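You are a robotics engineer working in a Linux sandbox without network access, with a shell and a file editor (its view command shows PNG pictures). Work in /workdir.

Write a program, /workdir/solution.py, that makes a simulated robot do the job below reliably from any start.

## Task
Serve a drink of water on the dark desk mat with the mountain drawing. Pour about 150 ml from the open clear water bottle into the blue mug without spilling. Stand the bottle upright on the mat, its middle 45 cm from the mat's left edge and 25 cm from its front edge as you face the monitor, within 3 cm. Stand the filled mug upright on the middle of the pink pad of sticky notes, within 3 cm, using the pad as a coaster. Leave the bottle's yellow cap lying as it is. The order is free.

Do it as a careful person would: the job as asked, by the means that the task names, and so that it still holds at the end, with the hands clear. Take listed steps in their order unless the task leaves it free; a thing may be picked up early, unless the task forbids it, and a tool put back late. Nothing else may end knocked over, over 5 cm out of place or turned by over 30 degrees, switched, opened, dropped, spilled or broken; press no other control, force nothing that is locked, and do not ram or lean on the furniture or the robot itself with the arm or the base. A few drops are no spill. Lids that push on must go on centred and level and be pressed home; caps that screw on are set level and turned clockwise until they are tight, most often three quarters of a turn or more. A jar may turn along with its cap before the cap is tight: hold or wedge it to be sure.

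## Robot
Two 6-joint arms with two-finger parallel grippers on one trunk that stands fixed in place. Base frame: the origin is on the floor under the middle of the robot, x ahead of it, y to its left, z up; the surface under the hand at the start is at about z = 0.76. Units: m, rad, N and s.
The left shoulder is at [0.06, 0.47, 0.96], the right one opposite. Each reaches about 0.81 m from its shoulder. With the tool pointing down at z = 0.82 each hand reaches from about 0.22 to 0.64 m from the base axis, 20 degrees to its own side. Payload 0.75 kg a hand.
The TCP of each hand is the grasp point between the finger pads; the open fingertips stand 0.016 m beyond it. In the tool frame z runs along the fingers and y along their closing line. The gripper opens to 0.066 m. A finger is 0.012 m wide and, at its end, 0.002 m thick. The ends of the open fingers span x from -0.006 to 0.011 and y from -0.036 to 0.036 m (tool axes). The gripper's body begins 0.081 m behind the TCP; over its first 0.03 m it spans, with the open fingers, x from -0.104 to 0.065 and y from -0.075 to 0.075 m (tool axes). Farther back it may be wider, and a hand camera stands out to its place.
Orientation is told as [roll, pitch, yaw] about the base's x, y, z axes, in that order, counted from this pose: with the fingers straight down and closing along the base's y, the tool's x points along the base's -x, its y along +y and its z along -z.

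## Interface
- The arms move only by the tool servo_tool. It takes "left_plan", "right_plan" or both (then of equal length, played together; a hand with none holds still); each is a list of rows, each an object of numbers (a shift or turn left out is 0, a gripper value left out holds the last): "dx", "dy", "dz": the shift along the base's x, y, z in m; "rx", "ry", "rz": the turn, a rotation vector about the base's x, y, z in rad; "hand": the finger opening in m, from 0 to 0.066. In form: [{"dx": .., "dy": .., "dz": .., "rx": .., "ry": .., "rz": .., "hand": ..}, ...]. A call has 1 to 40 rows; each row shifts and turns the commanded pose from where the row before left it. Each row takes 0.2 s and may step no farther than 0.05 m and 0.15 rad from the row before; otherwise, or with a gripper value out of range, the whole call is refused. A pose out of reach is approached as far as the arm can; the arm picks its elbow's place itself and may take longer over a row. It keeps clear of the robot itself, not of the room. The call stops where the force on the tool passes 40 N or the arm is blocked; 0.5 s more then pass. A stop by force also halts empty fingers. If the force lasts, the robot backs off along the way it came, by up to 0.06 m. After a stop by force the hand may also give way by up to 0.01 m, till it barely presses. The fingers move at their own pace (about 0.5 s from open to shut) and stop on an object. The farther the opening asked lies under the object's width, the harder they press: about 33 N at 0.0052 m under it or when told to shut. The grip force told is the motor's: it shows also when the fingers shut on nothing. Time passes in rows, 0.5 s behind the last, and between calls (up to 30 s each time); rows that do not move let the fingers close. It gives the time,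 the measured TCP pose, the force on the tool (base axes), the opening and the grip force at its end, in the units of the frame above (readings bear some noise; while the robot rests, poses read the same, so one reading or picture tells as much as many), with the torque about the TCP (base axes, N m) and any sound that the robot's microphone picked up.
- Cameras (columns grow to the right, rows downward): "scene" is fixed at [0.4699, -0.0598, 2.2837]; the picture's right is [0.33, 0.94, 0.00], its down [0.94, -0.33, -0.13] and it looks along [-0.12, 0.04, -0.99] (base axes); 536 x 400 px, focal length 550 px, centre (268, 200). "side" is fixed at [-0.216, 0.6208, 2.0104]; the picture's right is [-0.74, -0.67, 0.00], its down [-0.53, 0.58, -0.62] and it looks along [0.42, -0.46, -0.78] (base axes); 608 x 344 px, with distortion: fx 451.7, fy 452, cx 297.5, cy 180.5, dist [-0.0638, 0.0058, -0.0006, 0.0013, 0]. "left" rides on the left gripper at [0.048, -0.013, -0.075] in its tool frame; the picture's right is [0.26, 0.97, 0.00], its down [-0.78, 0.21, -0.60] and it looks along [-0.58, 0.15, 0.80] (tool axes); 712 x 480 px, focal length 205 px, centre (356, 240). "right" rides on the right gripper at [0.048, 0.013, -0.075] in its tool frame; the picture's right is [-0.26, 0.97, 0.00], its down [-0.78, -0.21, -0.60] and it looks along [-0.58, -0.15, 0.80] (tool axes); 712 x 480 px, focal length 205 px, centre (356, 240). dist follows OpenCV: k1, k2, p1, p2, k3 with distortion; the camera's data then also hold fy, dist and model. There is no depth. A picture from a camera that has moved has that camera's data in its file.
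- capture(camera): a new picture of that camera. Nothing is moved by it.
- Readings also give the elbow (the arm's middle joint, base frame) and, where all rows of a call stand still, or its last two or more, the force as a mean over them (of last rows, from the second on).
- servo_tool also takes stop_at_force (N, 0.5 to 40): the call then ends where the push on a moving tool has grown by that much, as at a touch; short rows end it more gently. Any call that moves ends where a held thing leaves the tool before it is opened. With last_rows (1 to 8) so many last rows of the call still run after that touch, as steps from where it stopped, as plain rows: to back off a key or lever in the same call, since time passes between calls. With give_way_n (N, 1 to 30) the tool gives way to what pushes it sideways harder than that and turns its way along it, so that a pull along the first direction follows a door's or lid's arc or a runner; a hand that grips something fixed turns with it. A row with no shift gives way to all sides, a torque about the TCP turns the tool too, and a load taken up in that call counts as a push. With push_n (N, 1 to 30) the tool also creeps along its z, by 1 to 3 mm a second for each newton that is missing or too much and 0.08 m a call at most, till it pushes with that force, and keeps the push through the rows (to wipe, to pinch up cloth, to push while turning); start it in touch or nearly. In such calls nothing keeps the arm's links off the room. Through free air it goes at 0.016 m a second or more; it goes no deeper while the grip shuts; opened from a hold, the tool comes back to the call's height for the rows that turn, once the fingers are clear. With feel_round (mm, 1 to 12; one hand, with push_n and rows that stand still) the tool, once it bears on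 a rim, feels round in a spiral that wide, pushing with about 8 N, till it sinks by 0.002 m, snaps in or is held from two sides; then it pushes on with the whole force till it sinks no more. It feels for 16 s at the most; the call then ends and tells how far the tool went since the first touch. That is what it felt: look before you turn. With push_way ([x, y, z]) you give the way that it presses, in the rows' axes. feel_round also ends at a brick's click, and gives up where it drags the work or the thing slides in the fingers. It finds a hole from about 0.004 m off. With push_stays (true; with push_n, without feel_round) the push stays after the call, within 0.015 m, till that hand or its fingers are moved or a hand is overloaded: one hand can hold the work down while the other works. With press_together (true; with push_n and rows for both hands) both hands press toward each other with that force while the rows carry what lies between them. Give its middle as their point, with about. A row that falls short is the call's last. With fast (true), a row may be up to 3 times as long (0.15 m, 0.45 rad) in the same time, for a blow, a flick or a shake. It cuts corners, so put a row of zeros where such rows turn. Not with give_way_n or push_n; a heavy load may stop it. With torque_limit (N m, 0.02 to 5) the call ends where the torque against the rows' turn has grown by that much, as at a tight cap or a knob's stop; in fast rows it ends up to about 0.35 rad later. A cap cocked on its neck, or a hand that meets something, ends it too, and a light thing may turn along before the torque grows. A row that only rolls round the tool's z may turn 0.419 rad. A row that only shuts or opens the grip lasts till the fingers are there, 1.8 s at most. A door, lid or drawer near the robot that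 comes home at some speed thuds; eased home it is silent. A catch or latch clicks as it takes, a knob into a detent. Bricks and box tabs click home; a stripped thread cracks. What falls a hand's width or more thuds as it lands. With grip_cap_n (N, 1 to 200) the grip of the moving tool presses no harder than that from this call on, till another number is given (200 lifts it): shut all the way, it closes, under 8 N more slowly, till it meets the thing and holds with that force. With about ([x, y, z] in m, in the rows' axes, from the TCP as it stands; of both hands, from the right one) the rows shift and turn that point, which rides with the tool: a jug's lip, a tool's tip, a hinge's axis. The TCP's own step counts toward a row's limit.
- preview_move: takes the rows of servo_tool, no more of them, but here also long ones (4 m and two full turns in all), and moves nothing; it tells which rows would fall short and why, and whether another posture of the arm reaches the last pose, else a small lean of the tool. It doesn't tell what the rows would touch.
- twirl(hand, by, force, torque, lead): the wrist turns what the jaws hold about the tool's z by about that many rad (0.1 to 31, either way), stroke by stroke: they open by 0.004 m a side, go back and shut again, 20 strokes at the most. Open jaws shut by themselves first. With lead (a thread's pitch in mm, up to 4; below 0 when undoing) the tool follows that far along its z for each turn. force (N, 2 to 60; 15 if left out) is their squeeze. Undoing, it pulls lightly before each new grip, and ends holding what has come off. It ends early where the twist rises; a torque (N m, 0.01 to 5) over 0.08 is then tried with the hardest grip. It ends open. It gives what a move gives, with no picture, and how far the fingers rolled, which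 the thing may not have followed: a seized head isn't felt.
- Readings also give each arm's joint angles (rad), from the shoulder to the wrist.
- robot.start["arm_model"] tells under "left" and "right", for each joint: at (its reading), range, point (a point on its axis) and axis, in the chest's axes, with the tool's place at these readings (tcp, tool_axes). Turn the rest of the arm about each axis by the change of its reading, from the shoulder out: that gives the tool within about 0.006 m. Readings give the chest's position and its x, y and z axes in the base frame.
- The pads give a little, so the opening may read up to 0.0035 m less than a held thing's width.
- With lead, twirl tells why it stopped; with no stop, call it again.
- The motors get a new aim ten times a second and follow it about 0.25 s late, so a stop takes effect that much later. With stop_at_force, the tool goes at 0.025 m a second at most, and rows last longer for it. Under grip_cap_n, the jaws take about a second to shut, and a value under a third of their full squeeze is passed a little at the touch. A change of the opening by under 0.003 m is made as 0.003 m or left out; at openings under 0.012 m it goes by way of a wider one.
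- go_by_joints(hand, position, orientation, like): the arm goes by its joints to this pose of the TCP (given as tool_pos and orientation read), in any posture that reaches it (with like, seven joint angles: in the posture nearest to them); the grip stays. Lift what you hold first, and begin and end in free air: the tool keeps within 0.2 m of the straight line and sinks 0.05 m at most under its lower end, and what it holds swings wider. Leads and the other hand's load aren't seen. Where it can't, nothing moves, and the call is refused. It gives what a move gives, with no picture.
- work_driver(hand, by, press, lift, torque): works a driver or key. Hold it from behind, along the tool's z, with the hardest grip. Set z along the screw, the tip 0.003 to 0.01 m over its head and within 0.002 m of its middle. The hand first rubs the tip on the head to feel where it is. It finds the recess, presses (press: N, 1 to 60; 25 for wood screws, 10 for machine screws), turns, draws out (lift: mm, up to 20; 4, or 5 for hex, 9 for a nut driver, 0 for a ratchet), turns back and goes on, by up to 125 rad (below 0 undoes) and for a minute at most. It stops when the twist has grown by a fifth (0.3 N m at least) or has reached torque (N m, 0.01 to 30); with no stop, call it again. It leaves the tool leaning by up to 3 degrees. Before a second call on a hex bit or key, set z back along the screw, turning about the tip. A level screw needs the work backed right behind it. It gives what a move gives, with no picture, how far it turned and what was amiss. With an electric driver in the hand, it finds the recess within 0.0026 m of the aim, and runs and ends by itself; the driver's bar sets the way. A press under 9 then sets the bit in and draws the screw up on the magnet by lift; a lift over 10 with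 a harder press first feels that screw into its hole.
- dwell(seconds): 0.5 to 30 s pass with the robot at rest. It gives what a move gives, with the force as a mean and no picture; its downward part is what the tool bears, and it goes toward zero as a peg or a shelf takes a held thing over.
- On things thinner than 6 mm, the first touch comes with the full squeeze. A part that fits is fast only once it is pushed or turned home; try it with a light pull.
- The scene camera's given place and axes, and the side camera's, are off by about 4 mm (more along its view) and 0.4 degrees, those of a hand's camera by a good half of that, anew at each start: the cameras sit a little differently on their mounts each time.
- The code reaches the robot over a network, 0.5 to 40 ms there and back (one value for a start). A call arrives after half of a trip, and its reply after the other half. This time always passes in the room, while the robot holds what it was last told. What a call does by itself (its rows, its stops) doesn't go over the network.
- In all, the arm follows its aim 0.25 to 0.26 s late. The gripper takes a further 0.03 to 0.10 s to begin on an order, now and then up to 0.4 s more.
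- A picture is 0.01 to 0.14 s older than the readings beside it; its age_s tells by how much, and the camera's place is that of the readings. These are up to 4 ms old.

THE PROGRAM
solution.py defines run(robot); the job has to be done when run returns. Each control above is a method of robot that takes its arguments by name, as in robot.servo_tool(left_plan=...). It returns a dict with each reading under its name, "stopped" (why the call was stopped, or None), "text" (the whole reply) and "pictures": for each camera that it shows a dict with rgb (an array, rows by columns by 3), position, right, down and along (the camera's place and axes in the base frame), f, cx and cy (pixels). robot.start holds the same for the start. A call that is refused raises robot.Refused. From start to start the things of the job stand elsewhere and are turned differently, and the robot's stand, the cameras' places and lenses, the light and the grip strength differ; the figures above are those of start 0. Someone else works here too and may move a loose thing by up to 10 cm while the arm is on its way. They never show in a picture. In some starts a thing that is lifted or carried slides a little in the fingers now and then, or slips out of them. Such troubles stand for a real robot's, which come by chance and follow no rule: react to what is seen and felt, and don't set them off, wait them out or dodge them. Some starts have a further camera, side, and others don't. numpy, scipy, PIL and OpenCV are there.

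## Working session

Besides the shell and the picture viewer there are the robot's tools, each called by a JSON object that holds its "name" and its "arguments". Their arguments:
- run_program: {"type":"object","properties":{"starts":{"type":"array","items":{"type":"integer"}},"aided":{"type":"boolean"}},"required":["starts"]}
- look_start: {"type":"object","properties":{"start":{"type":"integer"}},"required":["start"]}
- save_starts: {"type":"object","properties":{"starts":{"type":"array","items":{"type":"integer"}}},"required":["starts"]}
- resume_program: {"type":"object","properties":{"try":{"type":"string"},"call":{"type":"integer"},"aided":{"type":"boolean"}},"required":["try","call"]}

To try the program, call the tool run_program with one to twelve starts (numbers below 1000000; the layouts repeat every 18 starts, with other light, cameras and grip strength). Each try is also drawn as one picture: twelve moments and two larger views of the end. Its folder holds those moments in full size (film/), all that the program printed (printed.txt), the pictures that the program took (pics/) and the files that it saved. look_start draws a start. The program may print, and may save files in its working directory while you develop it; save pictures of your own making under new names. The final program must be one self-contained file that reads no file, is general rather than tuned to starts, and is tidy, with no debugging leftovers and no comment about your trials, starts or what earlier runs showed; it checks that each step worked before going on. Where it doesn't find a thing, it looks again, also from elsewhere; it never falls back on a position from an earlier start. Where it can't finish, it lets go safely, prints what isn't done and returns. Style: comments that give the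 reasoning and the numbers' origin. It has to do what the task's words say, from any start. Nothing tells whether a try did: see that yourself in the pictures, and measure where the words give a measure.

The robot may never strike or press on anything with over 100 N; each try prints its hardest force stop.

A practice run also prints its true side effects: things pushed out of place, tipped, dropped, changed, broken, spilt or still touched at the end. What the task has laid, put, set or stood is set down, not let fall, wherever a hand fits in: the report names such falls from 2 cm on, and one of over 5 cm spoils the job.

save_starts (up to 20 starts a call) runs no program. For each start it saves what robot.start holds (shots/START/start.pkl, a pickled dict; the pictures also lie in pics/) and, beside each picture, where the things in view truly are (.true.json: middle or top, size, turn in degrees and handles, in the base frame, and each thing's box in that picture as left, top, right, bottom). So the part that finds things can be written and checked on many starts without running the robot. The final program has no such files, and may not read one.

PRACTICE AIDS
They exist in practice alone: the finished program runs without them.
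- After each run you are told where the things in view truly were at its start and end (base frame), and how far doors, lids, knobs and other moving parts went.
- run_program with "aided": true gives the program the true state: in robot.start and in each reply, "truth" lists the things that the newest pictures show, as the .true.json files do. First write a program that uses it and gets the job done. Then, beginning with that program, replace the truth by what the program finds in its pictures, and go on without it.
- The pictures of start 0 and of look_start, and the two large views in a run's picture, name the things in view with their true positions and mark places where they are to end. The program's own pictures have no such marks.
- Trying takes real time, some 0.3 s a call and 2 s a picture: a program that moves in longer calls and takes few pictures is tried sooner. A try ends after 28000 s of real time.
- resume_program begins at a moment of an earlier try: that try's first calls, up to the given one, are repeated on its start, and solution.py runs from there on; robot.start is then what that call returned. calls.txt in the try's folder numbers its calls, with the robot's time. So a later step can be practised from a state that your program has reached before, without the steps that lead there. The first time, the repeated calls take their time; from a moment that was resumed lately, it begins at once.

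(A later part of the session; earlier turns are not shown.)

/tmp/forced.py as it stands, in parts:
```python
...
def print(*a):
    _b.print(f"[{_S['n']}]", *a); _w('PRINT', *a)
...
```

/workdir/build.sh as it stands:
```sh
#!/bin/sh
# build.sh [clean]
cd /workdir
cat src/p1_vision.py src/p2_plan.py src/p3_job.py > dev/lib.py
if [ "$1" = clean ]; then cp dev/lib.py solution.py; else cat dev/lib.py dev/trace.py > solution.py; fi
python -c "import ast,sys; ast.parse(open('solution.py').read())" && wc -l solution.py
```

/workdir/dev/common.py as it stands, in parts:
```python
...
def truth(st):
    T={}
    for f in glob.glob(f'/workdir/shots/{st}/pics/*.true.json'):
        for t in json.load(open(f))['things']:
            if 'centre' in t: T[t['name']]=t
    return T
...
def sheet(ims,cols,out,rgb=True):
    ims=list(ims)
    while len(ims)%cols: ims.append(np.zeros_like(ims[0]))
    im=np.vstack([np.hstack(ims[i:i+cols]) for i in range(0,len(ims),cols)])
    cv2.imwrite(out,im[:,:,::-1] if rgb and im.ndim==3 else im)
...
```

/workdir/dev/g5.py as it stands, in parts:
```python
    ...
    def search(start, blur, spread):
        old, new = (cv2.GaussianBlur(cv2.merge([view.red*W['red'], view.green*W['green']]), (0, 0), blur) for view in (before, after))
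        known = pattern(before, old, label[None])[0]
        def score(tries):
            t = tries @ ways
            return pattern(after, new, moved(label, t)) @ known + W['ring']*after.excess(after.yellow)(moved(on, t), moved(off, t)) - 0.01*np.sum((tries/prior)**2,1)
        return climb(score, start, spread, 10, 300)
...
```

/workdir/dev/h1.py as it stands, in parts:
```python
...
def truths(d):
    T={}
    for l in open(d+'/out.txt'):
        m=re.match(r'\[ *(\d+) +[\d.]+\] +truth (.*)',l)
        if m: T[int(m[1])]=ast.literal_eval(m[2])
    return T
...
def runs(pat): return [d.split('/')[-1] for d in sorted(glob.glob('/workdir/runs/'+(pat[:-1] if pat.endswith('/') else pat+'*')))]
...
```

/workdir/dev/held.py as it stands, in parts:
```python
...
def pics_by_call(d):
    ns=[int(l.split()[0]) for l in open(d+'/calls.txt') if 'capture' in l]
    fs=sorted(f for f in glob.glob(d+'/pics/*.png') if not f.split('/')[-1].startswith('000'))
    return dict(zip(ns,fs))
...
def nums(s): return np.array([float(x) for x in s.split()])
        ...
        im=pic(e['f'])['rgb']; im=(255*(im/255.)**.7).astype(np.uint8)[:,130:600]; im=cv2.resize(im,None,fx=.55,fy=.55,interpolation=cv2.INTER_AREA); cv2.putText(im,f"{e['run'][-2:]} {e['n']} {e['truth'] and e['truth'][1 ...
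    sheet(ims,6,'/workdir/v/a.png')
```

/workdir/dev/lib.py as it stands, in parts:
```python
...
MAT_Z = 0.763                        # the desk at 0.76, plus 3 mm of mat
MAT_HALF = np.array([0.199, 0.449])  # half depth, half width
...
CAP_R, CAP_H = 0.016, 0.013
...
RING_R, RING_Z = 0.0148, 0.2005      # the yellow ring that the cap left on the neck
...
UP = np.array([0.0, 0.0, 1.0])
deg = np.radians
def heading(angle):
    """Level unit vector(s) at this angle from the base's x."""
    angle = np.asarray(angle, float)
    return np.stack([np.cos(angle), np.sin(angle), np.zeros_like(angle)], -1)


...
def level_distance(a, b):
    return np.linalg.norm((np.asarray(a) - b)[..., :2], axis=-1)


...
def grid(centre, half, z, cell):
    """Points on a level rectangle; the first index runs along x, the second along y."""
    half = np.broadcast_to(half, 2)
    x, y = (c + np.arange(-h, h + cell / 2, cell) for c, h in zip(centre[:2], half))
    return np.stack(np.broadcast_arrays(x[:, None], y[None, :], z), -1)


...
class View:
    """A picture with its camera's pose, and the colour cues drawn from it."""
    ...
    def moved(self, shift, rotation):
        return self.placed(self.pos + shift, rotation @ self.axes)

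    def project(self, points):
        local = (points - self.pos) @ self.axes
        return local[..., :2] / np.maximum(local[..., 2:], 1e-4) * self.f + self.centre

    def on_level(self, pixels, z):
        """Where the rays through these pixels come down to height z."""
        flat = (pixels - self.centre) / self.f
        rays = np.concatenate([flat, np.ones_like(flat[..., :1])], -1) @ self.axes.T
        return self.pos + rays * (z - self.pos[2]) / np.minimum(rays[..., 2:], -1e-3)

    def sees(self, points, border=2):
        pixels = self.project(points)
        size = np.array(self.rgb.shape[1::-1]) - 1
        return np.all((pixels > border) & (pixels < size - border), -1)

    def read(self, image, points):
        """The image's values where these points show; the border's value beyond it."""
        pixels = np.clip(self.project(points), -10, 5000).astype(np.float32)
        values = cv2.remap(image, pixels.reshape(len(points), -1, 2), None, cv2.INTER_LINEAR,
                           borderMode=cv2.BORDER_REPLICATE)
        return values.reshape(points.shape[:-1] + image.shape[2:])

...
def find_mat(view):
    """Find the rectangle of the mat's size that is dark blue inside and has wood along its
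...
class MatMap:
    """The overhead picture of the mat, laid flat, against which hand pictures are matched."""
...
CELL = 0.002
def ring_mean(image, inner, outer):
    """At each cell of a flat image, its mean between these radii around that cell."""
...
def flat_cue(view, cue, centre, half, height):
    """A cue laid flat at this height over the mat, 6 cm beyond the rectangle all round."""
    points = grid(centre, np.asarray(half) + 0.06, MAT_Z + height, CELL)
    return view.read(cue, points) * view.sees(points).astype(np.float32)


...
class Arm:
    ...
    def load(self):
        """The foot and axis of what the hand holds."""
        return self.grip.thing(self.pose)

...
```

```bash
cd /workdir/dev && cat > u5.py <<'E'
from held import *
from multiprocessing import Pool
def ringscore(y):
    inside = ring_mean(y, -1, 0.008); outside = ring_mean(y, RING_R + 0.005, RING_R + 0.009); ring = ring_mean(y, RING_R - 0.002, RING_R + 0.002)
    return ring - (np.maximum(inside, outside) + outside) / 2
def halves(y):
    # the worst of the opposite arcs
    n=9; gx,gy=np.mgrid[-n:n+1,-n:n+1]*CELL; r=np.hypot(gx,gy); k=np.clip(np.minimum(r-RING_R+.002,RING_R+.002-r)/CELL+.5,0,1); out=[]
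    for a in np.arange(8)*np.pi/4:
        kk=k*(gx*np.cos(a)+gy*np.sin(a)>0); out.append(cv2.filter2D(y,-1,(kk/kk.sum()).astype(np.float32),borderType=cv2.BORDER_REPLICATE))
    inside = ring_mean(y, -1, 0.008); outside = ring_mean(y, RING_R + 0.005, RING_R + 0.009)
    return np.min(out,0) - (np.maximum(inside, outside) + outside) / 2
VAR={'now':ringscore,'clip.5':lambda y:ringscore(np.minimum(y,.5)),'clip.35':lambda y:ringscore(np.minimum(y,.35)),'halves':halves}
def one(run):
    d='/workdir/runs/'+run; P=pics_by_call(d); T=truths(d); txt=open(d+'/out.txt').read()
    m=re.search(r'find_mat \[([^]]*)\] \S+ (\S+)',txt); mid=nums(m[1])/1000; he=float(m[2])/1000
    centre,half=mid-[0.035,0,0],MAT_HALF+[0,0.03]; pts=grid(centre,half+0.06,MAT_Z,CELL); ok=np.all(np.abs(pts-centre)[...,:2]<=half,-1); out=[]; last=None
    for n,f in P.items():
        if 'scene' not in f: continue
        b=T.get(n,{}).get('water bottle')
        if b is not None: last=b
        if last is None: continue
        v=View(pic(f)).moved(he*UP,np.eye(3)); y=flat_cue(v,v.yellow,centre,half,RING_Z)
        c=np.array(last[0])/1000; standing=abs(c[2]-0.87)<0.002 and last[1]<2
        near=level_distance(pts,c)<(0.02 if standing else 0.06); r={}
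        for k,fn in VAR.items():
            s=fn(y); fl=np.where(ok&~near,s,-9); r[k]=(s[near].max() if standing else np.nan,fl.max(),pts[np.unravel_index(fl.argmax(),fl.shape)][:2])
        out.append((run,n,r,standing,last[1]))
    return out
if __name__=='__main__':
    cv2.setNumThreads(1)
    rs=[r for r in runs('009')+runs('01[1-4]') if 'truth' in open('/workdir/runs/'+r+'/out.txt').read()]
    with Pool(2) as p: R=sum(p.map(one,rs,1),[])
    pickle.dump(R,open('/tmp/u5.pkl','wb')); print(len(rs),len(R))
    for k in VAR:
        first={}
        for r in R: first.setdefault(r[0],r)
        t=np.sort([r[2][k][0] for r in first.values()]); F=sorted([(-r[2][k][1],r[0][-4:],r[1],r[4],(1000*r[2][k][2]).round().tolist()) for r in R if r[4]<20])
        seen=set(); FF=[f for f in F if not(f[1] in seen or seen.add(f[1]))]
        print(k,'true (first pic)',(100*t[:8]).round(),'median %.2f'%np.nanmedian(t)); print('   false',[(round(float(-f[0]),2),)+f[1:] for f in FF[:7]])
E
time OMP_NUM_THREADS=1 python u5.py
```

```text
37 889
now true (first pic) [12. 12. 13. 16. 17. 19. 20. 23.] median 0.27
   false [(0.29, '1028', 140, 0, [332.0, -213.0]), (0.24, '1035', 71, 2, [374.0, -256.0]), (0.21, '1012', 126, 1, [331.0, -172.0]), (0.2, 'rt45', 164, 2, [301.0, -243.0]), (0.19, '1037', 54, 0, [388.0, -138.0]), (0.19, 'rt26', 72, 2, [347.0, -419.0]), (0.19, '1031', 80, 0, [340.0, -372.0])]
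clip.5 true (first pic) [11. 12. 12. 16. 17. 19. 20. 23.] median 0.27
   false [(0.23, 'rt45', 9, 0, [295.0, -243.0]), (0.21, '1023', 56, 0, [362.0, -391.0]), (0.21, '1022', 71, 2, [406.0, -307.0]), (0.2, 'rt46', 84, 0, [375.0, -210.0]), (0.2, '1030', 218, 0, [348.0, -197.0]), (0.19, 'rt26', 29, 0, [349.0, -423.0]), (0.18, 'rt14', 36, 0, [418.0, -311.0])]
clip.35 true (first pic) [ 7. 12. 12. 16. 16. 19. 20. 20.] median 0.26
   false [(0.17, 'rt45', 52, 0, [295.0, -243.0]), (0.17, '1023', 51, 0, [362.0, -391.0]), (0.16, '1022', 19, 0, [406.0, -307.0]), (0.16, 'rt46', 107, 1, [375.0, -210.0]), (0.16, '1030', 218, 0, [348.0, -197.0]), (0.16, 'rt26', 50, 0, [349.0, -423.0]), (0.15, 'rt14', 20, 0, [418.0, -311.0])]
halves true (first pic) [ 5.  8.  8. 12. 12. 15. 15. 16.] median 0.24
   false [(0.14, 'rt45', 52, 0, [295.0, -243.0]), (0.09, '1012', 165, 0, [469.0, 402.0]), (0.08, 'rt46', 73, 0, [375.0, -210.0]), (0.08, '1025', 115, 1, [416.0, -42.0]), (0.08, '1021', 9, 0, [371.0, 244.0]), (0.08, 'rt34', 8, 0, [481.0, -604.0]), (0.08, 'rt44', 25, 0, [384.0, -616.0])]
real	0m52.738s
user	1m41.977s
sys	0m1.164s
```

```bash
cd /workdir/dev && cat > u6.py <<'E'
from held import *
R=pickle.load(open('/tmp/u5.pkl','rb')); first={}
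for r in R: first.setdefault(r[0],r)
low=sorted(first.values(),key=lambda r:r[2]['now'][0])[:6]
F=sorted([r for r in R if r[4]<20],key=lambda r:-r[2]['now'][1]); seen=set(); F=[f for f in F if not(f[0] in seen or seen.add(f[0]))][:12]
ims=[]
for kind,rs in (('true',low),('false',F)):
  for r in rs:
    d='/workdir/runs/'+r[0]; P=pics_by_call(d); v=View(pic(P[r[1]])); T=truths(d)
    c=np.array(T[r[1]]['water bottle'][0])/1000 if kind=='true' else r[2]['now'][2]
    pts=grid(c,0.05,MAT_Z+RING_Z,0.0004); im=(255*(v.read(v.rgb,pts)/255)**.7).astype(np.uint8).copy()
    cv2.putText(im,f"{r[0][-4:]} {r[1]} {kind} {r[2]['now'][int(kind=='false')]:.2f}",(3,15),0,.5,(255,0,0),1); ims.append(im)
sheet(ims,6,'/workdir/v/a.png')
E
python u6.py
```

```text
(no output)
```

View /workdir/v/a.png

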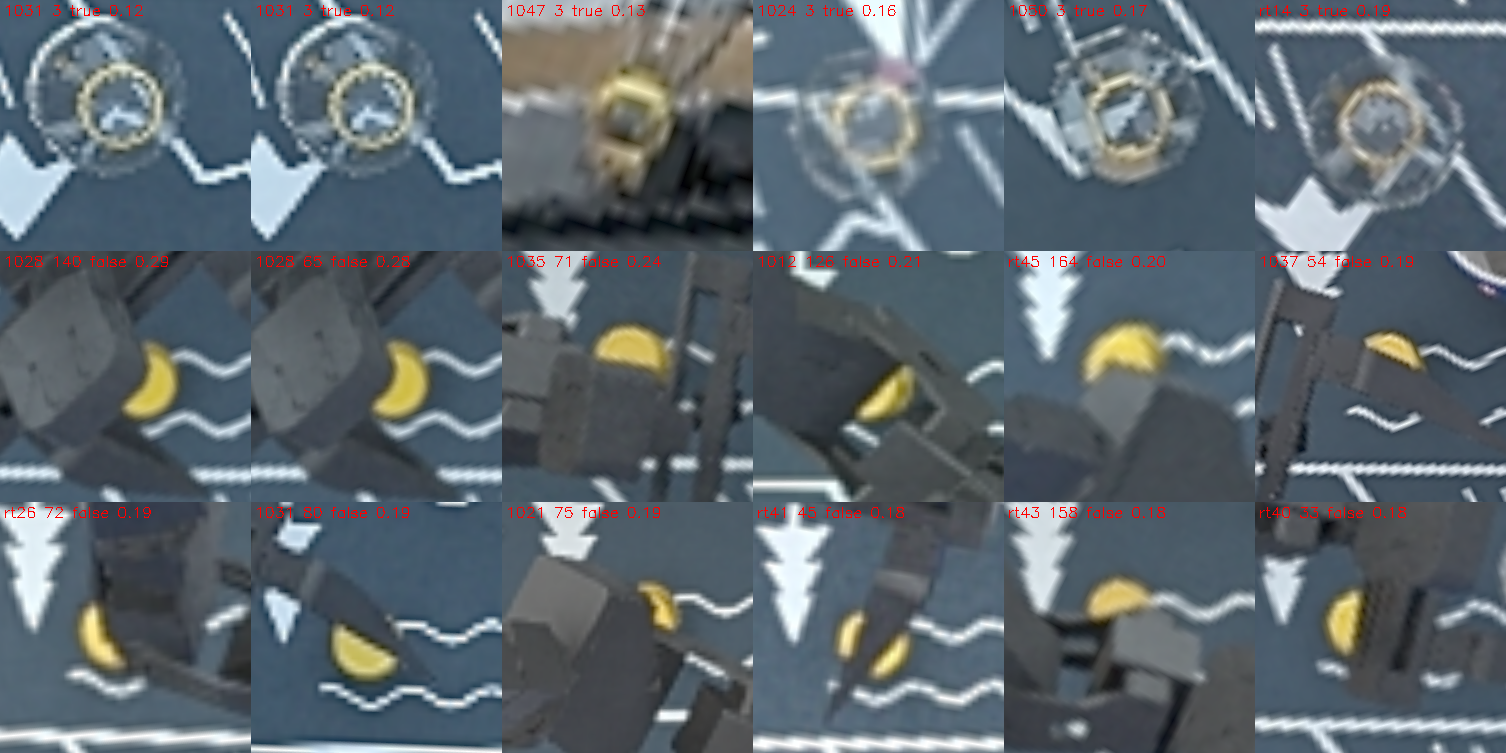

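```bash
cd /workdir/dev && ls ../shots | wc -l && cat > u7.py <<'E'
from held import *
from u5 import ringscore
from multiprocessing import Pool
def balanced(p,v,mid):
    rgb=v.read(v.rgb,grid(mid,MAT_HALF-0.01,MAT_Z,0.003)).reshape(-1,3)
    b=rgb.min(1); w=np.median(rgb[b>np.percentile(b,96)],0)
    return dict(p,rgb=p['rgb']*(w.mean()/w)),w
def one(run):
    d='/workdir/runs/'+run; P=pics_by_call(d); T=truths(d); txt=open(d+'/out.txt').read()
    m=re.search(r'find_mat \[([^]]*)\] \S+ (\S+)',txt); mid=nums(m[1])/1000; he=float(m[2])/1000
    cap=nums(re.search(r'find_cap \[([^]]*)\]',txt)[1])/1000
    centre,half=mid-[0.035,0,0],MAT_HALF+[0,0.03]; pts=grid(centre,half+0.06,MAT_Z,CELL); ok=np.all(np.abs(pts-centre)[...,:2]<=half,-1); out=[]; last=None; gain=None
    for n,f in P.items():
        if 'scene' not in f: continue
        b=T.get(n,{}).get('water bottle')
        if b is not None: last=b
        if last is None: continue
        p=pic(f); v=View(p).moved(he*UP,np.eye(3))
        if gain is None: w=balanced(p,v,mid)[1]; gain=w.mean()/w
        c=np.array(last[0])/1000; standing=abs(c[2]-0.87)<0.002 and last[1]<2
        near=level_distance(pts,c)<(0.02 if standing else 0.06); r={}
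        for k,vv in (('mask',v),('bal',View(dict(p,rgb=p['rgb']*gain)).moved(he*UP,np.eye(3)))):
            y=flat_cue(vv,vv.yellow,centre,half,RING_Z)
            y=y*(level_distance(vv.on_level(vv.project(pts+RING_Z*UP),MAT_Z+CAP_H),cap)>CAP_R+0.008).astype(np.float32)
            s=ringscore(y); fl=np.where(ok&~near,s,-9); r[k]=(s[near].max() if standing else np.nan,fl.max(),pts[np.unravel_index(fl.argmax(),fl.shape)][:2])
        out.append((run,n,r,standing,last[1],w))
    return out
if __name__=='__main__':
    cv2.setNumThreads(1)
    rs=[r for r in runs('009')+runs('01[1-4]') if 'truth' in open('/workdir/runs/'+r+'/out.txt').read()]
    with Pool(2) as p: R=sum(p.map(one,rs,1),[])
    pickle.dump(R,open('/tmp/u7.pkl','wb')); print(len(rs),len(R))
    first={}
    for r in R: first.setdefault(r[0],r)
    for r in sorted(first.values(),key=lambda r:r[2]['mask'][0])[:8]: print(r[0],'%.2f %.2f'%(r[2]['mask'][0],r[2]['bal'][0]),r[5])
    for k in ('mask','bal'):
        t=np.sort([r[2][k][0] for r in first.values()]); F=sorted([(-r[2][k][1],r[0][-4:],r[1],r[4],(1000*r[2][k][2]).round().tolist()) for r in R if r[4]<20])
        seen=set(); FF=[f for f in F if not(f[1] in seen or seen.add(f[1]))]
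        print(k,'true (first pic)',(100*t[:8]).round(),'median %.2f'%np.nanmedian(t)); print('   false',[(round(float(-f[0]),2),)+f[1:] for f in FF[:7]])
E
time OMP_NUM_THREADS=1 python u7.py
```

```text
18
37 889
012_start1031 0.12 0.29 [195.9 222.8 240.9]
013_start1031 0.12 0.29 [195.9 222.8 241. ]
014_start1047 0.13 0.11 [193.8 209.9 222.7]
011_start1024 0.16 0.21 [226.6 247.5 254.7]
014_start1050 0.17 0.23 [195.3 215.4 227.6]
009_start14 0.19 0.24 [203.9 216.7 230.2]
009_start48 0.20 0.21 [182.1 197.5 207.6]
011_start1012 0.21 0.19 [212.9 235.  234.7]
mask true (first pic) [12. 12. 13. 16. 17. 19. 20. 21.] median 0.27
   false [(0.13, '1021', 9, 0, [371.0, 244.0]), (0.12, '1012', 35, 1, [203.0, -278.0]), (0.11, '1035', 148, 5, [238.0, -52.0]), (0.11, '1051', 3, 0, [489.0, -128.0]), (0.11, '1048', 3, 0, [328.0, -157.0]), (0.1, 'rt41', 47, 0, [221.0, -254.0]), (0.1, '1028', 54, 0, [542.0, -339.0])]
bal true (first pic) [11. 19. 21. 21. 21. 23. 24. 25.] median 0.29
   false [(0.12, '1021', 9, 0, [371.0, 244.0]), (0.12, '1012', 45, 1, [335.0, -166.0]), (0.11, '1037', 52, 0, [382.0, -336.0]), (0.11, 'rt40', 14, 0, [546.0, -463.0]), (0.11, '1033', 67, 0, [530.0, -113.0]), (0.1, '1051', 3, 0, [489.0, -128.0]), (0.1, 'rt42', 48, 0, [443.0, -157.0])]
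real	0m41.696s
user	1m17.539s
sys	0m4.407s
```

```bash
cd /workdir/dev && cat > u8.py <<'E'
from held import *
ims=[]
for run,n in (('014_start1047',3),('011_start1021',9),('011_start1012',35),('013_start1037',52)):
    P=pics_by_call('/workdir/runs/'+run); p=pic(P[n]); print(p['position'],p['f'],p['rgb'].shape); ims.append(cv2.resize(p['rgb'],(750,560)))
sheet(ims,2,'/workdir/v/a.png')
for run in runs('009')+runs('01[0-4]'):
    p=json.load(open(f'/workdir/runs/{run}/pics/000_scene.json')) if glob.glob(f'/workdir/runs/{run}/pics/000_scene.json') else None
    if p: print(run[-4:],np.round(p['position'],2).tolist(),end='; ')
E
python u8.py
```

```text
[-0.1 -0.   1.5] 237.2 (400, 536, 3)
[-0.1 -0.1  1.9] 549.5 (400, 536, 3)
[0.3 0.3 1.9] 503.0 (400, 536, 3)
[0.5 0.1 1.9] 546.0 (400, 536, 3)
rt11 [0.39, -0.03, 2.02]; rt14 [0.54, -0.18, 2.27]; rt26 [0.35, -0.41, 2.26]; rt34 [0.34, -0.29, 1.94]; rt40 [0.33, -0.33, 1.89]; rt41 [0.36, -0.29, 1.93]; rt42 [0.38, -0.14, 1.94]; rt43 [0.53, -0.06, 2.02]; rt44 [0.38, -0.35, 1.92]; rt45 [-0.07, 0.31, 2.19]; rt46 [0.48, 0.18, 1.94]; rt48 [0.49, -0.34, 1.87]; 1008 [0.01, -0.32, 1.87]; 1009 [0.57, -0.09, 1.9]; 1010 [0.54, -0.14, 1.91]; 1011 [0.48, -0.4, 2.25]; 1012 [0.28, 0.34, 1.86]; 1013 [0.53, -0.25, 1.91]; 1014 [0.6, -0.24, 2.32]; 1015 [0.5, -0.08, 2.03]; 1016 [0.1, -0.29, 2.26]; 1017 [-0.0, -0.06, 1.91]; 1018 [0.31, 0.14, 1.97]; 1019 [0.45, -0.08, 2.01]; 1012 [0.28, 0.34, 1.86]; 1020 [0.34, -0.24, 1.92]; 1021 [-0.06, -0.12, 1.89]; 1022 [0.42, -0.18, 1.94]; 1023 [0.43, -0.08, 2.28]; 1024 [0.41, -0.33, 1.93]; 1025 [-0.13, -0.0, 1.5]; 1030 [0.42, 0.29, 2.24]; 1028 [0.0, -0.14, 1.88]; 1031 [0.38, -0.33, 2.28]; 1033 [0.6, -0.13, 2.01]; 1037 [0.51, 0.1, 1.92]; 1028 [0.0, -0.14, 1.88]; 1031 [0.38, -0.33, 2.28]; 1033 [0.6, -0.13, 2.01];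 1035 [0.46, 0.11, 1.91]; 1037 [0.51, 0.1, 1.92]; 1044 [0.53, -0.1, 1.96]; 1045 [0.66, -0.13, 1.94]; 1046 [0.42, 0.0, 2.02]; 1047 [-0.14, -0.02, 1.5]; 1048 [0.59, 0.16, 1.87]; 1049 [0.37, -0.02, 1.94]; 1050 [0.42, -0.18, 1.93]; 1051 [-0.06, -0.32, 1.97]; 
```

View /workdir/v/a.png

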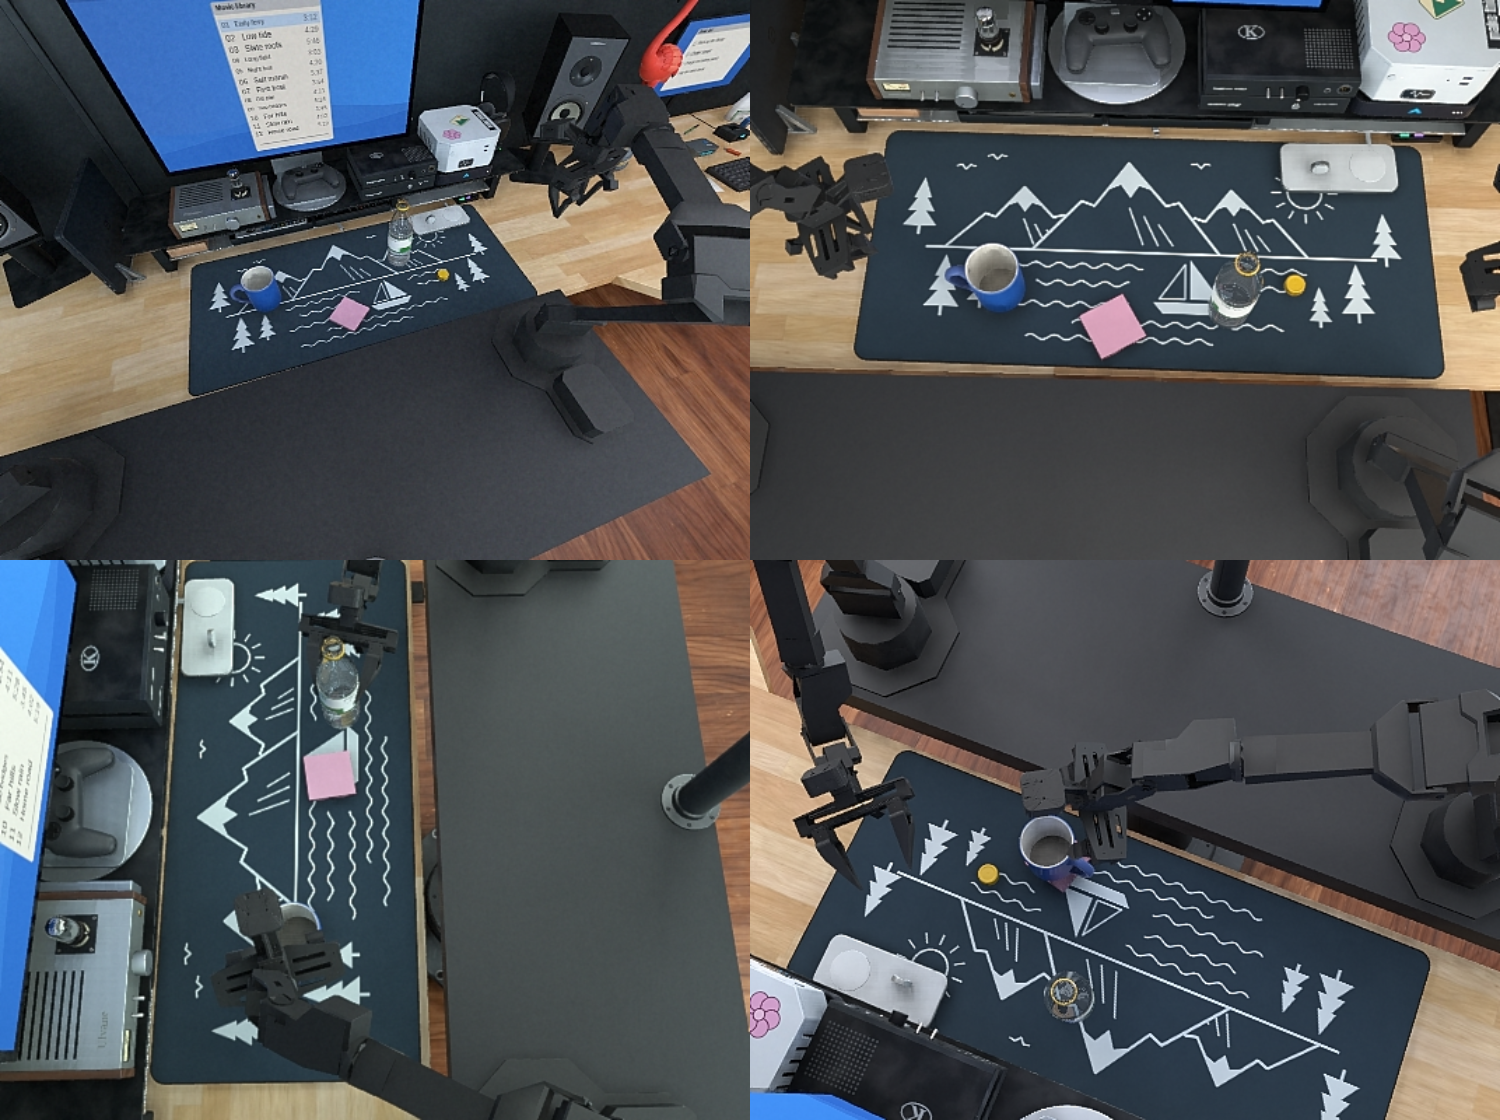

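{"name": "save_starts", "arguments": {"starts": [2000,2001,2002,2003,2004,2005,2006,2007,2008,2009,2010,2011,2012,2013,2014,2015,2016,2017,2018,2019]}}

```text
shots/2000: start.pkl, pics/000_scene.true.json, pics/000_right.true.json, pics/000_left.true.json, pics/000_side.true.json
shots/2001: start.pkl, pics/000_scene.true.json, pics/000_right.true.json, pics/000_left.true.json, pics/000_side.true.json
shots/2002: start.pkl, pics/000_scene.true.json, pics/000_right.true.json, pics/000_left.true.json, pics/000_side.true.json
shots/2003: start.pkl, pics/000_scene.true.json, pics/000_right.true.json, pics/000_left.true.json, pics/000_side.true.json
shots/2004: start.pkl, pics/000_scene.true.json, pics/000_right.true.json, pics/000_left.true.json, pics/000_side.true.json
shots/2005: start.pkl, pics/000_scene.true.json, pics/000_right.true.json, pics/000_left.true.json, pics/000_side.true.json
shots/2006: start.pkl, pics/000_scene.true.json, pics/000_right.true.json, pics/000_left.true.json, pics/000_side.true.json
shots/2007: start.pkl, pics/000_scene.true.json, pics/000_right.true.json, pics/000_left.true.json, pics/000_side.true.json
shots/2008: start.pkl, pics/000_scene.true.json, pics/000_right.true.json, pics/000_left.true.json, pics/000_side.true.json
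shots/2009: start.pkl, pics/000_scene.true.json, pics/000_right.true.json, pics/000_left.true.json, pics/000_side.true.json
shots/2010: start.pkl, pics/000_scene.true.json, pics/000_right.true.json, pics/000_left.true.json, pics/000_side.true.json
shots/2011: start.pkl, pics/000_scene.true.json, pics/000_right.true.json, pics/000_left.true.json, pics/000_side.true.json
shots/2012: start.pkl, pics/000_scene.true.json, pics/000_right.true.json, pics/000_left.true.json, pics/000_side.true.json
shots/2013: start.pkl, pics/000_scene.true.json, pics/000_right.true.json, pics/000_left.true.json, pics/000_side.true.json
shots/2014: start.pkl, pics/000_scene.true.json, pics/000_right.true.json, pics/000_left.true.json, pics/000_side.true.json
shots/2015: start.pkl, pics/000_scene.true.json, pics/000_right.true.json, pics/000_left.true.json, pics/000_side.true.json
shots/2016: start.pkl, pics/000_scene.true.json, pics/000_right.true.json, pics/000_left.true.json, pics/000_side.true.json
shots/2017: start.pkl, pics/000_scene.true.json, pics/000_right.true.json, pics/000_left.true.json, pics/000_side.true.json
shots/2018: start.pkl, pics/000_scene.true.json, pics/000_right.true.json, pics/000_left.true.json, pics/000_side.true.json
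shots/2019: start.pkl, pics/000_scene.true.json, pics/000_right.true.json, pics/000_left.true.json, pics/000_side.true.json
```

{"name": "save_starts", "arguments": {"starts": [2020,2021,2022,2023,2024,2025,2026,2027,2028,2029,2030,2031,2032,2033,2034,2035,2036,2037,2038,2039]}}

```text
shots/2020: start.pkl, pics/000_scene.true.json, pics/000_right.true.json, pics/000_left.true.json, pics/000_side.true.json
shots/2021: start.pkl, pics/000_scene.true.json, pics/000_right.true.json, pics/000_left.true.json, pics/000_side.true.json
shots/2022: start.pkl, pics/000_scene.true.json, pics/000_right.true.json, pics/000_left.true.json, pics/000_side.true.json
shots/2023: start.pkl, pics/000_scene.true.json, pics/000_right.true.json, pics/000_left.true.json, pics/000_side.true.json
shots/2024: start.pkl, pics/000_scene.true.json, pics/000_right.true.json, pics/000_left.true.json, pics/000_side.true.json
shots/2025: start.pkl, pics/000_scene.true.json, pics/000_right.true.json, pics/000_left.true.json, pics/000_side.true.json
shots/2026: start.pkl, pics/000_scene.true.json, pics/000_right.true.json, pics/000_left.true.json, pics/000_side.true.json
shots/2027: start.pkl, pics/000_scene.true.json, pics/000_right.true.json, pics/000_left.true.json, pics/000_side.true.json
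shots/2028: start.pkl, pics/000_scene.true.json, pics/000_right.true.json, pics/000_left.true.json, pics/000_side.true.json
shots/2029: start.pkl, pics/000_scene.true.json, pics/000_right.true.json, pics/000_left.true.json, pics/000_side.true.json
shots/2030: start.pkl, pics/000_scene.true.json, pics/000_right.true.json, pics/000_left.true.json, pics/000_side.true.json
shots/2031: start.pkl, pics/000_scene.true.json, pics/000_right.true.json, pics/000_left.true.json, pics/000_side.true.json
shots/2032: start.pkl, pics/000_scene.true.json, pics/000_right.true.json, pics/000_left.true.json, pics/000_side.true.json
shots/2033: start.pkl, pics/000_scene.true.json, pics/000_right.true.json, pics/000_left.true.json, pics/000_side.true.json
shots/2034: start.pkl, pics/000_scene.true.json, pics/000_right.true.json, pics/000_left.true.json, pics/000_side.true.json
shots/2035: start.pkl, pics/000_scene.true.json, pics/000_right.true.json, pics/000_left.true.json, pics/000_side.true.json
shots/2036: start.pkl, pics/000_scene.true.json, pics/000_right.true.json, pics/000_left.true.json, pics/000_side.true.json
shots/2037: start.pkl, pics/000_scene.true.json, pics/000_right.true.json, pics/000_left.true.json, pics/000_side.true.json
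shots/2038: start.pkl, pics/000_scene.true.json, pics/000_right.true.json, pics/000_left.true.json, pics/000_side.true.json
shots/2039: start.pkl, pics/000_scene.true.json, pics/000_right.true.json, pics/000_left.true.json, pics/000_side.true.json
```

{"name": "save_starts", "arguments": {"starts": [2040,2041,2042,2043,2044,2045,2046,2047,2048,2049,2050,2051,2052,2053,2054,2055,2056,2057,2058,2059]}}

```text
shots/2040: start.pkl, pics/000_scene.true.json, pics/000_right.true.json, pics/000_left.true.json, pics/000_side.true.json
shots/2041: start.pkl, pics/000_scene.true.json, pics/000_right.true.json, pics/000_left.true.json, pics/000_side.true.json
shots/2042: start.pkl, pics/000_scene.true.json, pics/000_right.true.json, pics/000_left.true.json, pics/000_side.true.json
shots/2043: start.pkl, pics/000_scene.true.json, pics/000_right.true.json, pics/000_left.true.json, pics/000_side.true.json
shots/2044: start.pkl, pics/000_scene.true.json, pics/000_right.true.json, pics/000_left.true.json, pics/000_side.true.json
shots/2045: start.pkl, pics/000_scene.true.json, pics/000_right.true.json, pics/000_left.true.json, pics/000_side.true.json
shots/2046: start.pkl, pics/000_scene.true.json, pics/000_right.true.json, pics/000_left.true.json, pics/000_side.true.json
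shots/2047: start.pkl, pics/000_scene.true.json, pics/000_right.true.json, pics/000_left.true.json, pics/000_side.true.json
shots/2048: start.pkl, pics/000_scene.true.json, pics/000_right.true.json, pics/000_left.true.json, pics/000_side.true.json
shots/2049: start.pkl, pics/000_scene.true.json, pics/000_right.true.json, pics/000_left.true.json, pics/000_side.true.json
shots/2050: start.pkl, pics/000_scene.true.json, pics/000_right.true.json, pics/000_left.true.json, pics/000_side.true.json
shots/2051: start.pkl, pics/000_scene.true.json, pics/000_right.true.json, pics/000_left.true.json, pics/000_side.true.json
shots/2052: start.pkl, pics/000_scene.true.json, pics/000_right.true.json, pics/000_left.true.json, pics/000_side.true.json
shots/2053: start.pkl, pics/000_scene.true.json, pics/000_right.true.json, pics/000_left.true.json, pics/000_side.true.json
shots/2054: start.pkl, pics/000_scene.true.json, pics/000_right.true.json, pics/000_left.true.json, pics/000_side.true.json
shots/2055: start.pkl, pics/000_scene.true.json, pics/000_right.true.json, pics/000_left.true.json, pics/000_side.true.json
shots/2056: start.pkl, pics/000_scene.true.json, pics/000_right.true.json, pics/000_left.true.json, pics/000_side.true.json
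shots/2057: start.pkl, pics/000_scene.true.json, pics/000_right.true.json, pics/000_left.true.json, pics/000_side.true.json
shots/2058: start.pkl, pics/000_scene.true.json, pics/000_right.true.json, pics/000_left.true.json, pics/000_side.true.json
shots/2059: start.pkl, pics/000_scene.true.json, pics/000_right.true.json, pics/000_left.true.json, pics/000_side.true.json
```

{"name": "save_starts", "arguments": {"starts": [2060,2061,2062,2063,2064,2065,2066,2067,2068,2069,2070,2071,2072,2073,2074,2075,2076,2077,2078,2079]}}

```text
shots/2060: start.pkl, pics/000_scene.true.json, pics/000_right.true.json, pics/000_left.true.json, pics/000_side.true.json
shots/2061: start.pkl, pics/000_scene.true.json, pics/000_right.true.json, pics/000_left.true.json, pics/000_side.true.json
shots/2062: start.pkl, pics/000_scene.true.json, pics/000_right.true.json, pics/000_left.true.json, pics/000_side.true.json
shots/2063: start.pkl, pics/000_scene.true.json, pics/000_right.true.json, pics/000_left.true.json, pics/000_side.true.json
shots/2064: start.pkl, pics/000_scene.true.json, pics/000_right.true.json, pics/000_left.true.json, pics/000_side.true.json
shots/2065: start.pkl, pics/000_scene.true.json, pics/000_right.true.json, pics/000_left.true.json, pics/000_side.true.json
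shots/2066: start.pkl, pics/000_scene.true.json, pics/000_right.true.json, pics/000_left.true.json, pics/000_side.true.json
shots/2067: start.pkl, pics/000_scene.true.json, pics/000_right.true.json, pics/000_left.true.json, pics/000_side.true.json
shots/2068: start.pkl, pics/000_scene.true.json, pics/000_right.true.json, pics/000_left.true.json, pics/000_side.true.json
shots/2069: start.pkl, pics/000_scene.true.json, pics/000_right.true.json, pics/000_left.true.json, pics/000_side.true.json
shots/2070: start.pkl, pics/000_scene.true.json, pics/000_right.true.json, pics/000_left.true.json, pics/000_side.true.json
shots/2071: start.pkl, pics/000_scene.true.json, pics/000_right.true.json, pics/000_left.true.json, pics/000_side.true.json
shots/2072: start.pkl, pics/000_scene.true.json, pics/000_right.true.json, pics/000_left.true.json, pics/000_side.true.json
shots/2073: start.pkl, pics/000_scene.true.json, pics/000_right.true.json, pics/000_left.true.json, pics/000_side.true.json
shots/2074: start.pkl, pics/000_scene.true.json, pics/000_right.true.json, pics/000_left.true.json, pics/000_side.true.json
shots/2075: start.pkl, pics/000_scene.true.json, pics/000_right.true.json, pics/000_left.true.json, pics/000_side.true.json
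shots/2076: start.pkl, pics/000_scene.true.json, pics/000_right.true.json, pics/000_left.true.json, pics/000_side.true.json
shots/2077: start.pkl, pics/000_scene.true.json, pics/000_right.true.json, pics/000_left.true.json, pics/000_side.true.json
shots/2078: start.pkl, pics/000_scene.true.json, pics/000_right.true.json, pics/000_left.true.json, pics/000_side.true.json
shots/2079: start.pkl, pics/000_scene.true.json, pics/000_right.true.json, pics/000_left.true.json, pics/000_side.true.json
```

{"name": "save_starts", "arguments": {"starts": [2080,2081,2082,2083,2084,2085,2086,2087,2088,2089,2090,2091,2092,2093,2094,2095,2096,2097,2098,2099]}}

```text
shots/2080: start.pkl, pics/000_scene.true.json, pics/000_right.true.json, pics/000_left.true.json, pics/000_side.true.json
shots/2081: start.pkl, pics/000_scene.true.json, pics/000_right.true.json, pics/000_left.true.json, pics/000_side.true.json
shots/2082: start.pkl, pics/000_scene.true.json, pics/000_right.true.json, pics/000_left.true.json, pics/000_side.true.json
shots/2083: start.pkl, pics/000_scene.true.json, pics/000_right.true.json, pics/000_left.true.json, pics/000_side.true.json
shots/2084: start.pkl, pics/000_scene.true.json, pics/000_right.true.json, pics/000_left.true.json, pics/000_side.true.json
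shots/2085: start.pkl, pics/000_scene.true.json, pics/000_right.true.json, pics/000_left.true.json, pics/000_side.true.json
shots/2086: start.pkl, pics/000_scene.true.json, pics/000_right.true.json, pics/000_left.true.json, pics/000_side.true.json
shots/2087: start.pkl, pics/000_scene.true.json, pics/000_right.true.json, pics/000_left.true.json, pics/000_side.true.json
shots/2088: start.pkl, pics/000_scene.true.json, pics/000_right.true.json, pics/000_left.true.json, pics/000_side.true.json
shots/2089: start.pkl, pics/000_scene.true.json, pics/000_right.true.json, pics/000_left.true.json, pics/000_side.true.json
shots/2090: start.pkl, pics/000_scene.true.json, pics/000_right.true.json, pics/000_left.true.json, pics/000_side.true.json
shots/2091: start.pkl, pics/000_scene.true.json, pics/000_right.true.json, pics/000_left.true.json, pics/000_side.true.json
shots/2092: start.pkl, pics/000_scene.true.json, pics/000_right.true.json, pics/000_left.true.json, pics/000_side.true.json
shots/2093: start.pkl, pics/000_scene.true.json, pics/000_right.true.json, pics/000_left.true.json, pics/000_side.true.json
shots/2094: start.pkl, pics/000_scene.true.json, pics/000_right.true.json, pics/000_left.true.json, pics/000_side.true.json
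shots/2095: start.pkl, pics/000_scene.true.json, pics/000_right.true.json, pics/000_left.true.json, pics/000_side.true.json
shots/2096: start.pkl, pics/000_scene.true.json, pics/000_right.true.json, pics/000_left.true.json, pics/000_side.true.json
shots/2097: start.pkl, pics/000_scene.true.json, pics/000_right.true.json, pics/000_left.true.json, pics/000_side.true.json
shots/2098: start.pkl, pics/000_scene.true.json, pics/000_right.true.json, pics/000_left.true.json, pics/000_side.true.json
shots/2099: start.pkl, pics/000_scene.true.json, pics/000_right.true.json, pics/000_left.true.json, pics/000_side.true.json
```

```bash
cd /workdir && ./build.sh && cd dev && cat > u9.py <<'E'
from held import *
from multiprocessing import Pool
import os
def one(st):
    S=load(st); p=S['pictures']['scene']; v=View(p); T=truth(st)
    vis={t['name'] for t in json.load(open(f'/workdir/shots/{st}/pics/000_scene.true.json'))['things']}
    mats=[t for f in glob.glob(f'/workdir/shots/{st}/pics/*.true.json') for t in json.load(open(f))['things'] if t['name']=='desk mat' and 'centre' in t]
    m=find_mat(v); r=dict(st=st,pos=v.pos,f=v.f,keys=sorted(p),shape=v.rgb.shape)
    if m is None: r['mat']=None; return r
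    mid,yaw,he=m; v=v.moved(he*UP,np.eye(3)); r['mat']=(mid,yaw,he); r['materr']=mid[:2]-mats[0]['centre'][:2] if mats else np.zeros(2)
    r['seen']=v.sees(grid(mid,MAT_HALF,MAT_Z,0.01)).mean(); r['patches']=len(MatMap(v,mid).patches)
    centre,half=mid-[0.035,0,0],MAT_HALF+[0,0.03]
    for k,name,f in (('pad','sticky notes',find_pad),('cap','lid',find_cap),('bottle','water bottle',find_bottle),('mug','mug',find_mug)):
        foot,q=f(v,centre,half); c=np.array(T[name]['centre']) if name in T else None
        if k=='mug' and c is not None: c=c-0.018*heading(deg(90))
        r[k]=(q,None if c is None else level_distance(foot-np.r_[r['materr'],0],c),name in vis)
    return r
if __name__=='__main__':
    cv2.setNumThreads(1)
    with Pool(2) as p: R=p.map(one,sorted(map(int,os.listdir('/workdir/shots'))),1)
    pickle.dump(R,open('/tmp/u9.pkl','wb'))
    print({tuple(r['keys']) for r in R},{r['shape'] for r in R})
    print('head cams',[(r['st'],r['st']%18,round(r['f'])) for r in R if r['pos'][2]<1.8 or r['f']<400])
    print('no mat',[r['st'] for r in R if r['mat'] is None]); R=[r for r in R if r['mat']]
    print('mat err',sorted([(round(1000*np.linalg.norm(r['materr'])),r['st'],round(np.degrees(r['mat'][1]),1),round(1000*r['mat'][2])) for r in R])[-8:])
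    print('seen',sorted([(round(float(r['seen']),2),r['st'],r['patches']) for r in R])[:8])
    for k in ('pad','cap','bottle','mug'):
        ok=[r for r in R if r[k][1] is not None and r[k][1]<0.03]
        print(k,len(ok),'low',[(round(r[k][0],2),r['st']) for r in sorted(ok,key=lambda r:r[k][0])[:12]])
        print('   wrong',[(round(r[k][0],2),r['st'],r[k][2]) for r in sorted(R,key=lambda r:-r[k][0]) if r[k][1] is not None and r[k][1]>=0.03][:14])
E
time OMP_NUM_THREADS=1 python u9.py | sed 's/np.float64(\([^)]*\))/\1/g'
```

```text
1822 solution.py
{('age_s', 'along', 'cx', 'cy', 'down', 'f', 'position', 'rgb', 'right')} {(400, 536, 3)}
head cams [(2019, 3, 348), (2029, 13, 361), (2038, 4, 366), (2048, 14, 396), (2060, 8, 380), (2065, 13, 359), (2066, 14, 376), (2068, 16, 390), (2069, 17, 398), (2074, 4, 398), (2080, 10, 365)]
no mat []
mat err [(15, 2, -0.3, -2), (15, 2098, -0.5, 5), (16, 10, -0.3, -3), (16, 2005, -0.6, 5), (16, 2017, -0.4, 1), (16, 2050, -0.3, -2), (16, 2074, -0.3, 3), (17, 2069, -0.4, 9)]
seen [(0.89, 15, 524), (0.92, 6, 584), (0.92, 2092, 564), (0.93, 2002, 546), (0.95, 2011, 585), (0.95, 2034, 603), (0.95, 2051, 586), (0.96, 12, 573)]
pad 118 low [(0.3, 2069), (0.42, 2080), (0.51, 2010), (0.53, 2073), (0.54, 17), (0.56, 3), (0.56, 2086), (0.57, 2079), (0.59, 2067), (0.6, 2011), (0.6, 2076), (0.61, 2038)]
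   wrong []
cap 78 low [(0.28, 2007), (0.47, 2050), (0.57, 2092), (0.63, 2096), (0.71, 2065), (0.76, 2047), (0.84, 2061), (0.86, 2022), (0.87, 2031), (0.88, 2034), (0.88, 2063), (0.88, 4)]
   wrong [(0.3, 2078, True), (0.29, 15, True), (0.28, 2082, True), (0.28, 2025, True), (0.27, 2052, True), (0.26, 2029, True), (0.26, 2037, True), (0.25, 2011, True), (0.21, 2014, True), (0.2, 2024, True)]
bottle 108 low [(0.09, 2080), (0.12, 2029), (0.13, 2028), (0.14, 2057), (0.14, 2004), (0.16, 2076), (0.17, 2056), (0.17, 0), (0.17, 2026), (0.18, 2025), (0.18, 2083), (0.19, 10)]
   wrong [(0.21, 2092, True), (0.16, 2087, True), (0.14, 2065, True), (0.13, 2064, True), (0.1, 2082, True), (0.09, 2024, True), (0.09, 2011, True), (0.08, 2033, True), (0.08, 2032, True), (0.08, 2020, True)]
mug 117 low [(0.17, 2046), (0.27, 2044), (0.33, 2098), (0.5, 2032), (0.56, 2020), (0.57, 2050), (0.57, 2066), (0.58, 2028), (0.58, 2077), (0.58, 2029), (0.59, 2019), (0.6, 2055)]
   wrong [(0.34, 2087, True)]
real	0m35.072s
user	1m0.398s
sys	0m7.979s
```

```bash
cd /workdir/dev && cat > u10.py <<'E'
from held import *
from u5 import ringscore
from u7 import balanced
R={r['st']:r for r in pickle.load(open('/tmp/u9.pkl','rb'))}
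print(sorted((round(r['pos'][2],2),s) for s,r in R.items())[:5])
out=[];ims={}
def ycue(v,k):
    r,g,b=cv2.split(cv2.GaussianBlur(v.rgb,(0,0),0.6))
    return np.clip(((np.minimum(r,g)-b-k*np.maximum(r-g,0))/(r+20)+0.05)/0.55,0,1)
for st,r in R.items():
    p=load(st)['pictures']['scene']; mid,yaw,he=r['mat']; v=View(p).moved(he*UP,np.eye(3)); T=truth(st)
    vb=View(balanced(p,v,mid)[0]).moved(he*UP,np.eye(3))
    centre,half=mid-[0.035,0,0],MAT_HALF+[0,0.03]; pts=grid(centre,half+0.06,MAT_Z,CELL); ok=np.all(np.abs(pts-centre)[...,:2]<=half,-1)
    c=np.array(T['water bottle']['centre'])+np.r_[r['materr'],0]; cap=mid+[-0.06,-0.225,0]; near=level_distance(pts,c)<0.02; row=[st]
    for vv,cue in ((v,v.yellow),(vb,vb.yellow),(vb,ycue(vb,0.5)),(vb,ycue(vb,1.0))):
        y=flat_cue(vv,cue,centre,half,RING_Z)*(level_distance(vv.on_level(vv.project(pts+RING_Z*UP),MAT_Z+CAP_H),cap)>CAP_R+0.008).astype(np.float32)
        s=ringscore(y); row+=[s[near].max(),s[ok&~near].max()]
    out.append(row)
    im=(255*(v.read(v.rgb,grid(c,0.05,MAT_Z+RING_Z,0.0006))/255)**.7).astype(np.uint8).copy(); cv2.putText(im,f"{st} "+' '.join('%.0f'%(100*x) for x in row[1::2]),(3,15),0,.45,(255,0,0),1); ims[st]=im
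out=np.array(out)
for k,n in enumerate(('plain','bal','bal.5','bal1')): print(n,'true',np.sort(100*out[:,1+2*k])[:24].round().astype(int),'false',np.sort(100*out[:,2+2*k])[::-1][:8].round().astype(int))
sheet([ims[int(s)] for s in out[np.argsort(out[:,3]),0][:27]],9,'/workdir/v/a.png')
E
python u10.py
```

```text
[(np.float64(1.86), 15), (np.float64(1.86), 16), (np.float64(1.86), 2049), (np.float64(1.86), 2085), (np.float64(1.87), 2034)]
plain true [ 0  0  1  1  1  1  2  4  8  9 10 12 13 14 14 16 17 17 17 18 18 19 20 20] false [12 12 11 11 11 11 11 10]
bal true [ 1  1  1  2  2  3  3  5  9 10 13 15 17 18 19 19 19 20 20 20 21 21 22 23] false [13 11 11 11 11 11 11 11]
bal.5 true [ 1  1  1  1  1  2  3  3  7  8 10 11 12 14 15 15 15 15 16 16 16 17 18 18] false [10  9  9  9  9  8  8  8]
bal1 true [ 1  1  1  1  1  2  2  3  6  6  8  8  8  9  9 10 10 11 11 11 11 12 12 12] false [8 8 8 7 7 7 6 6]
```

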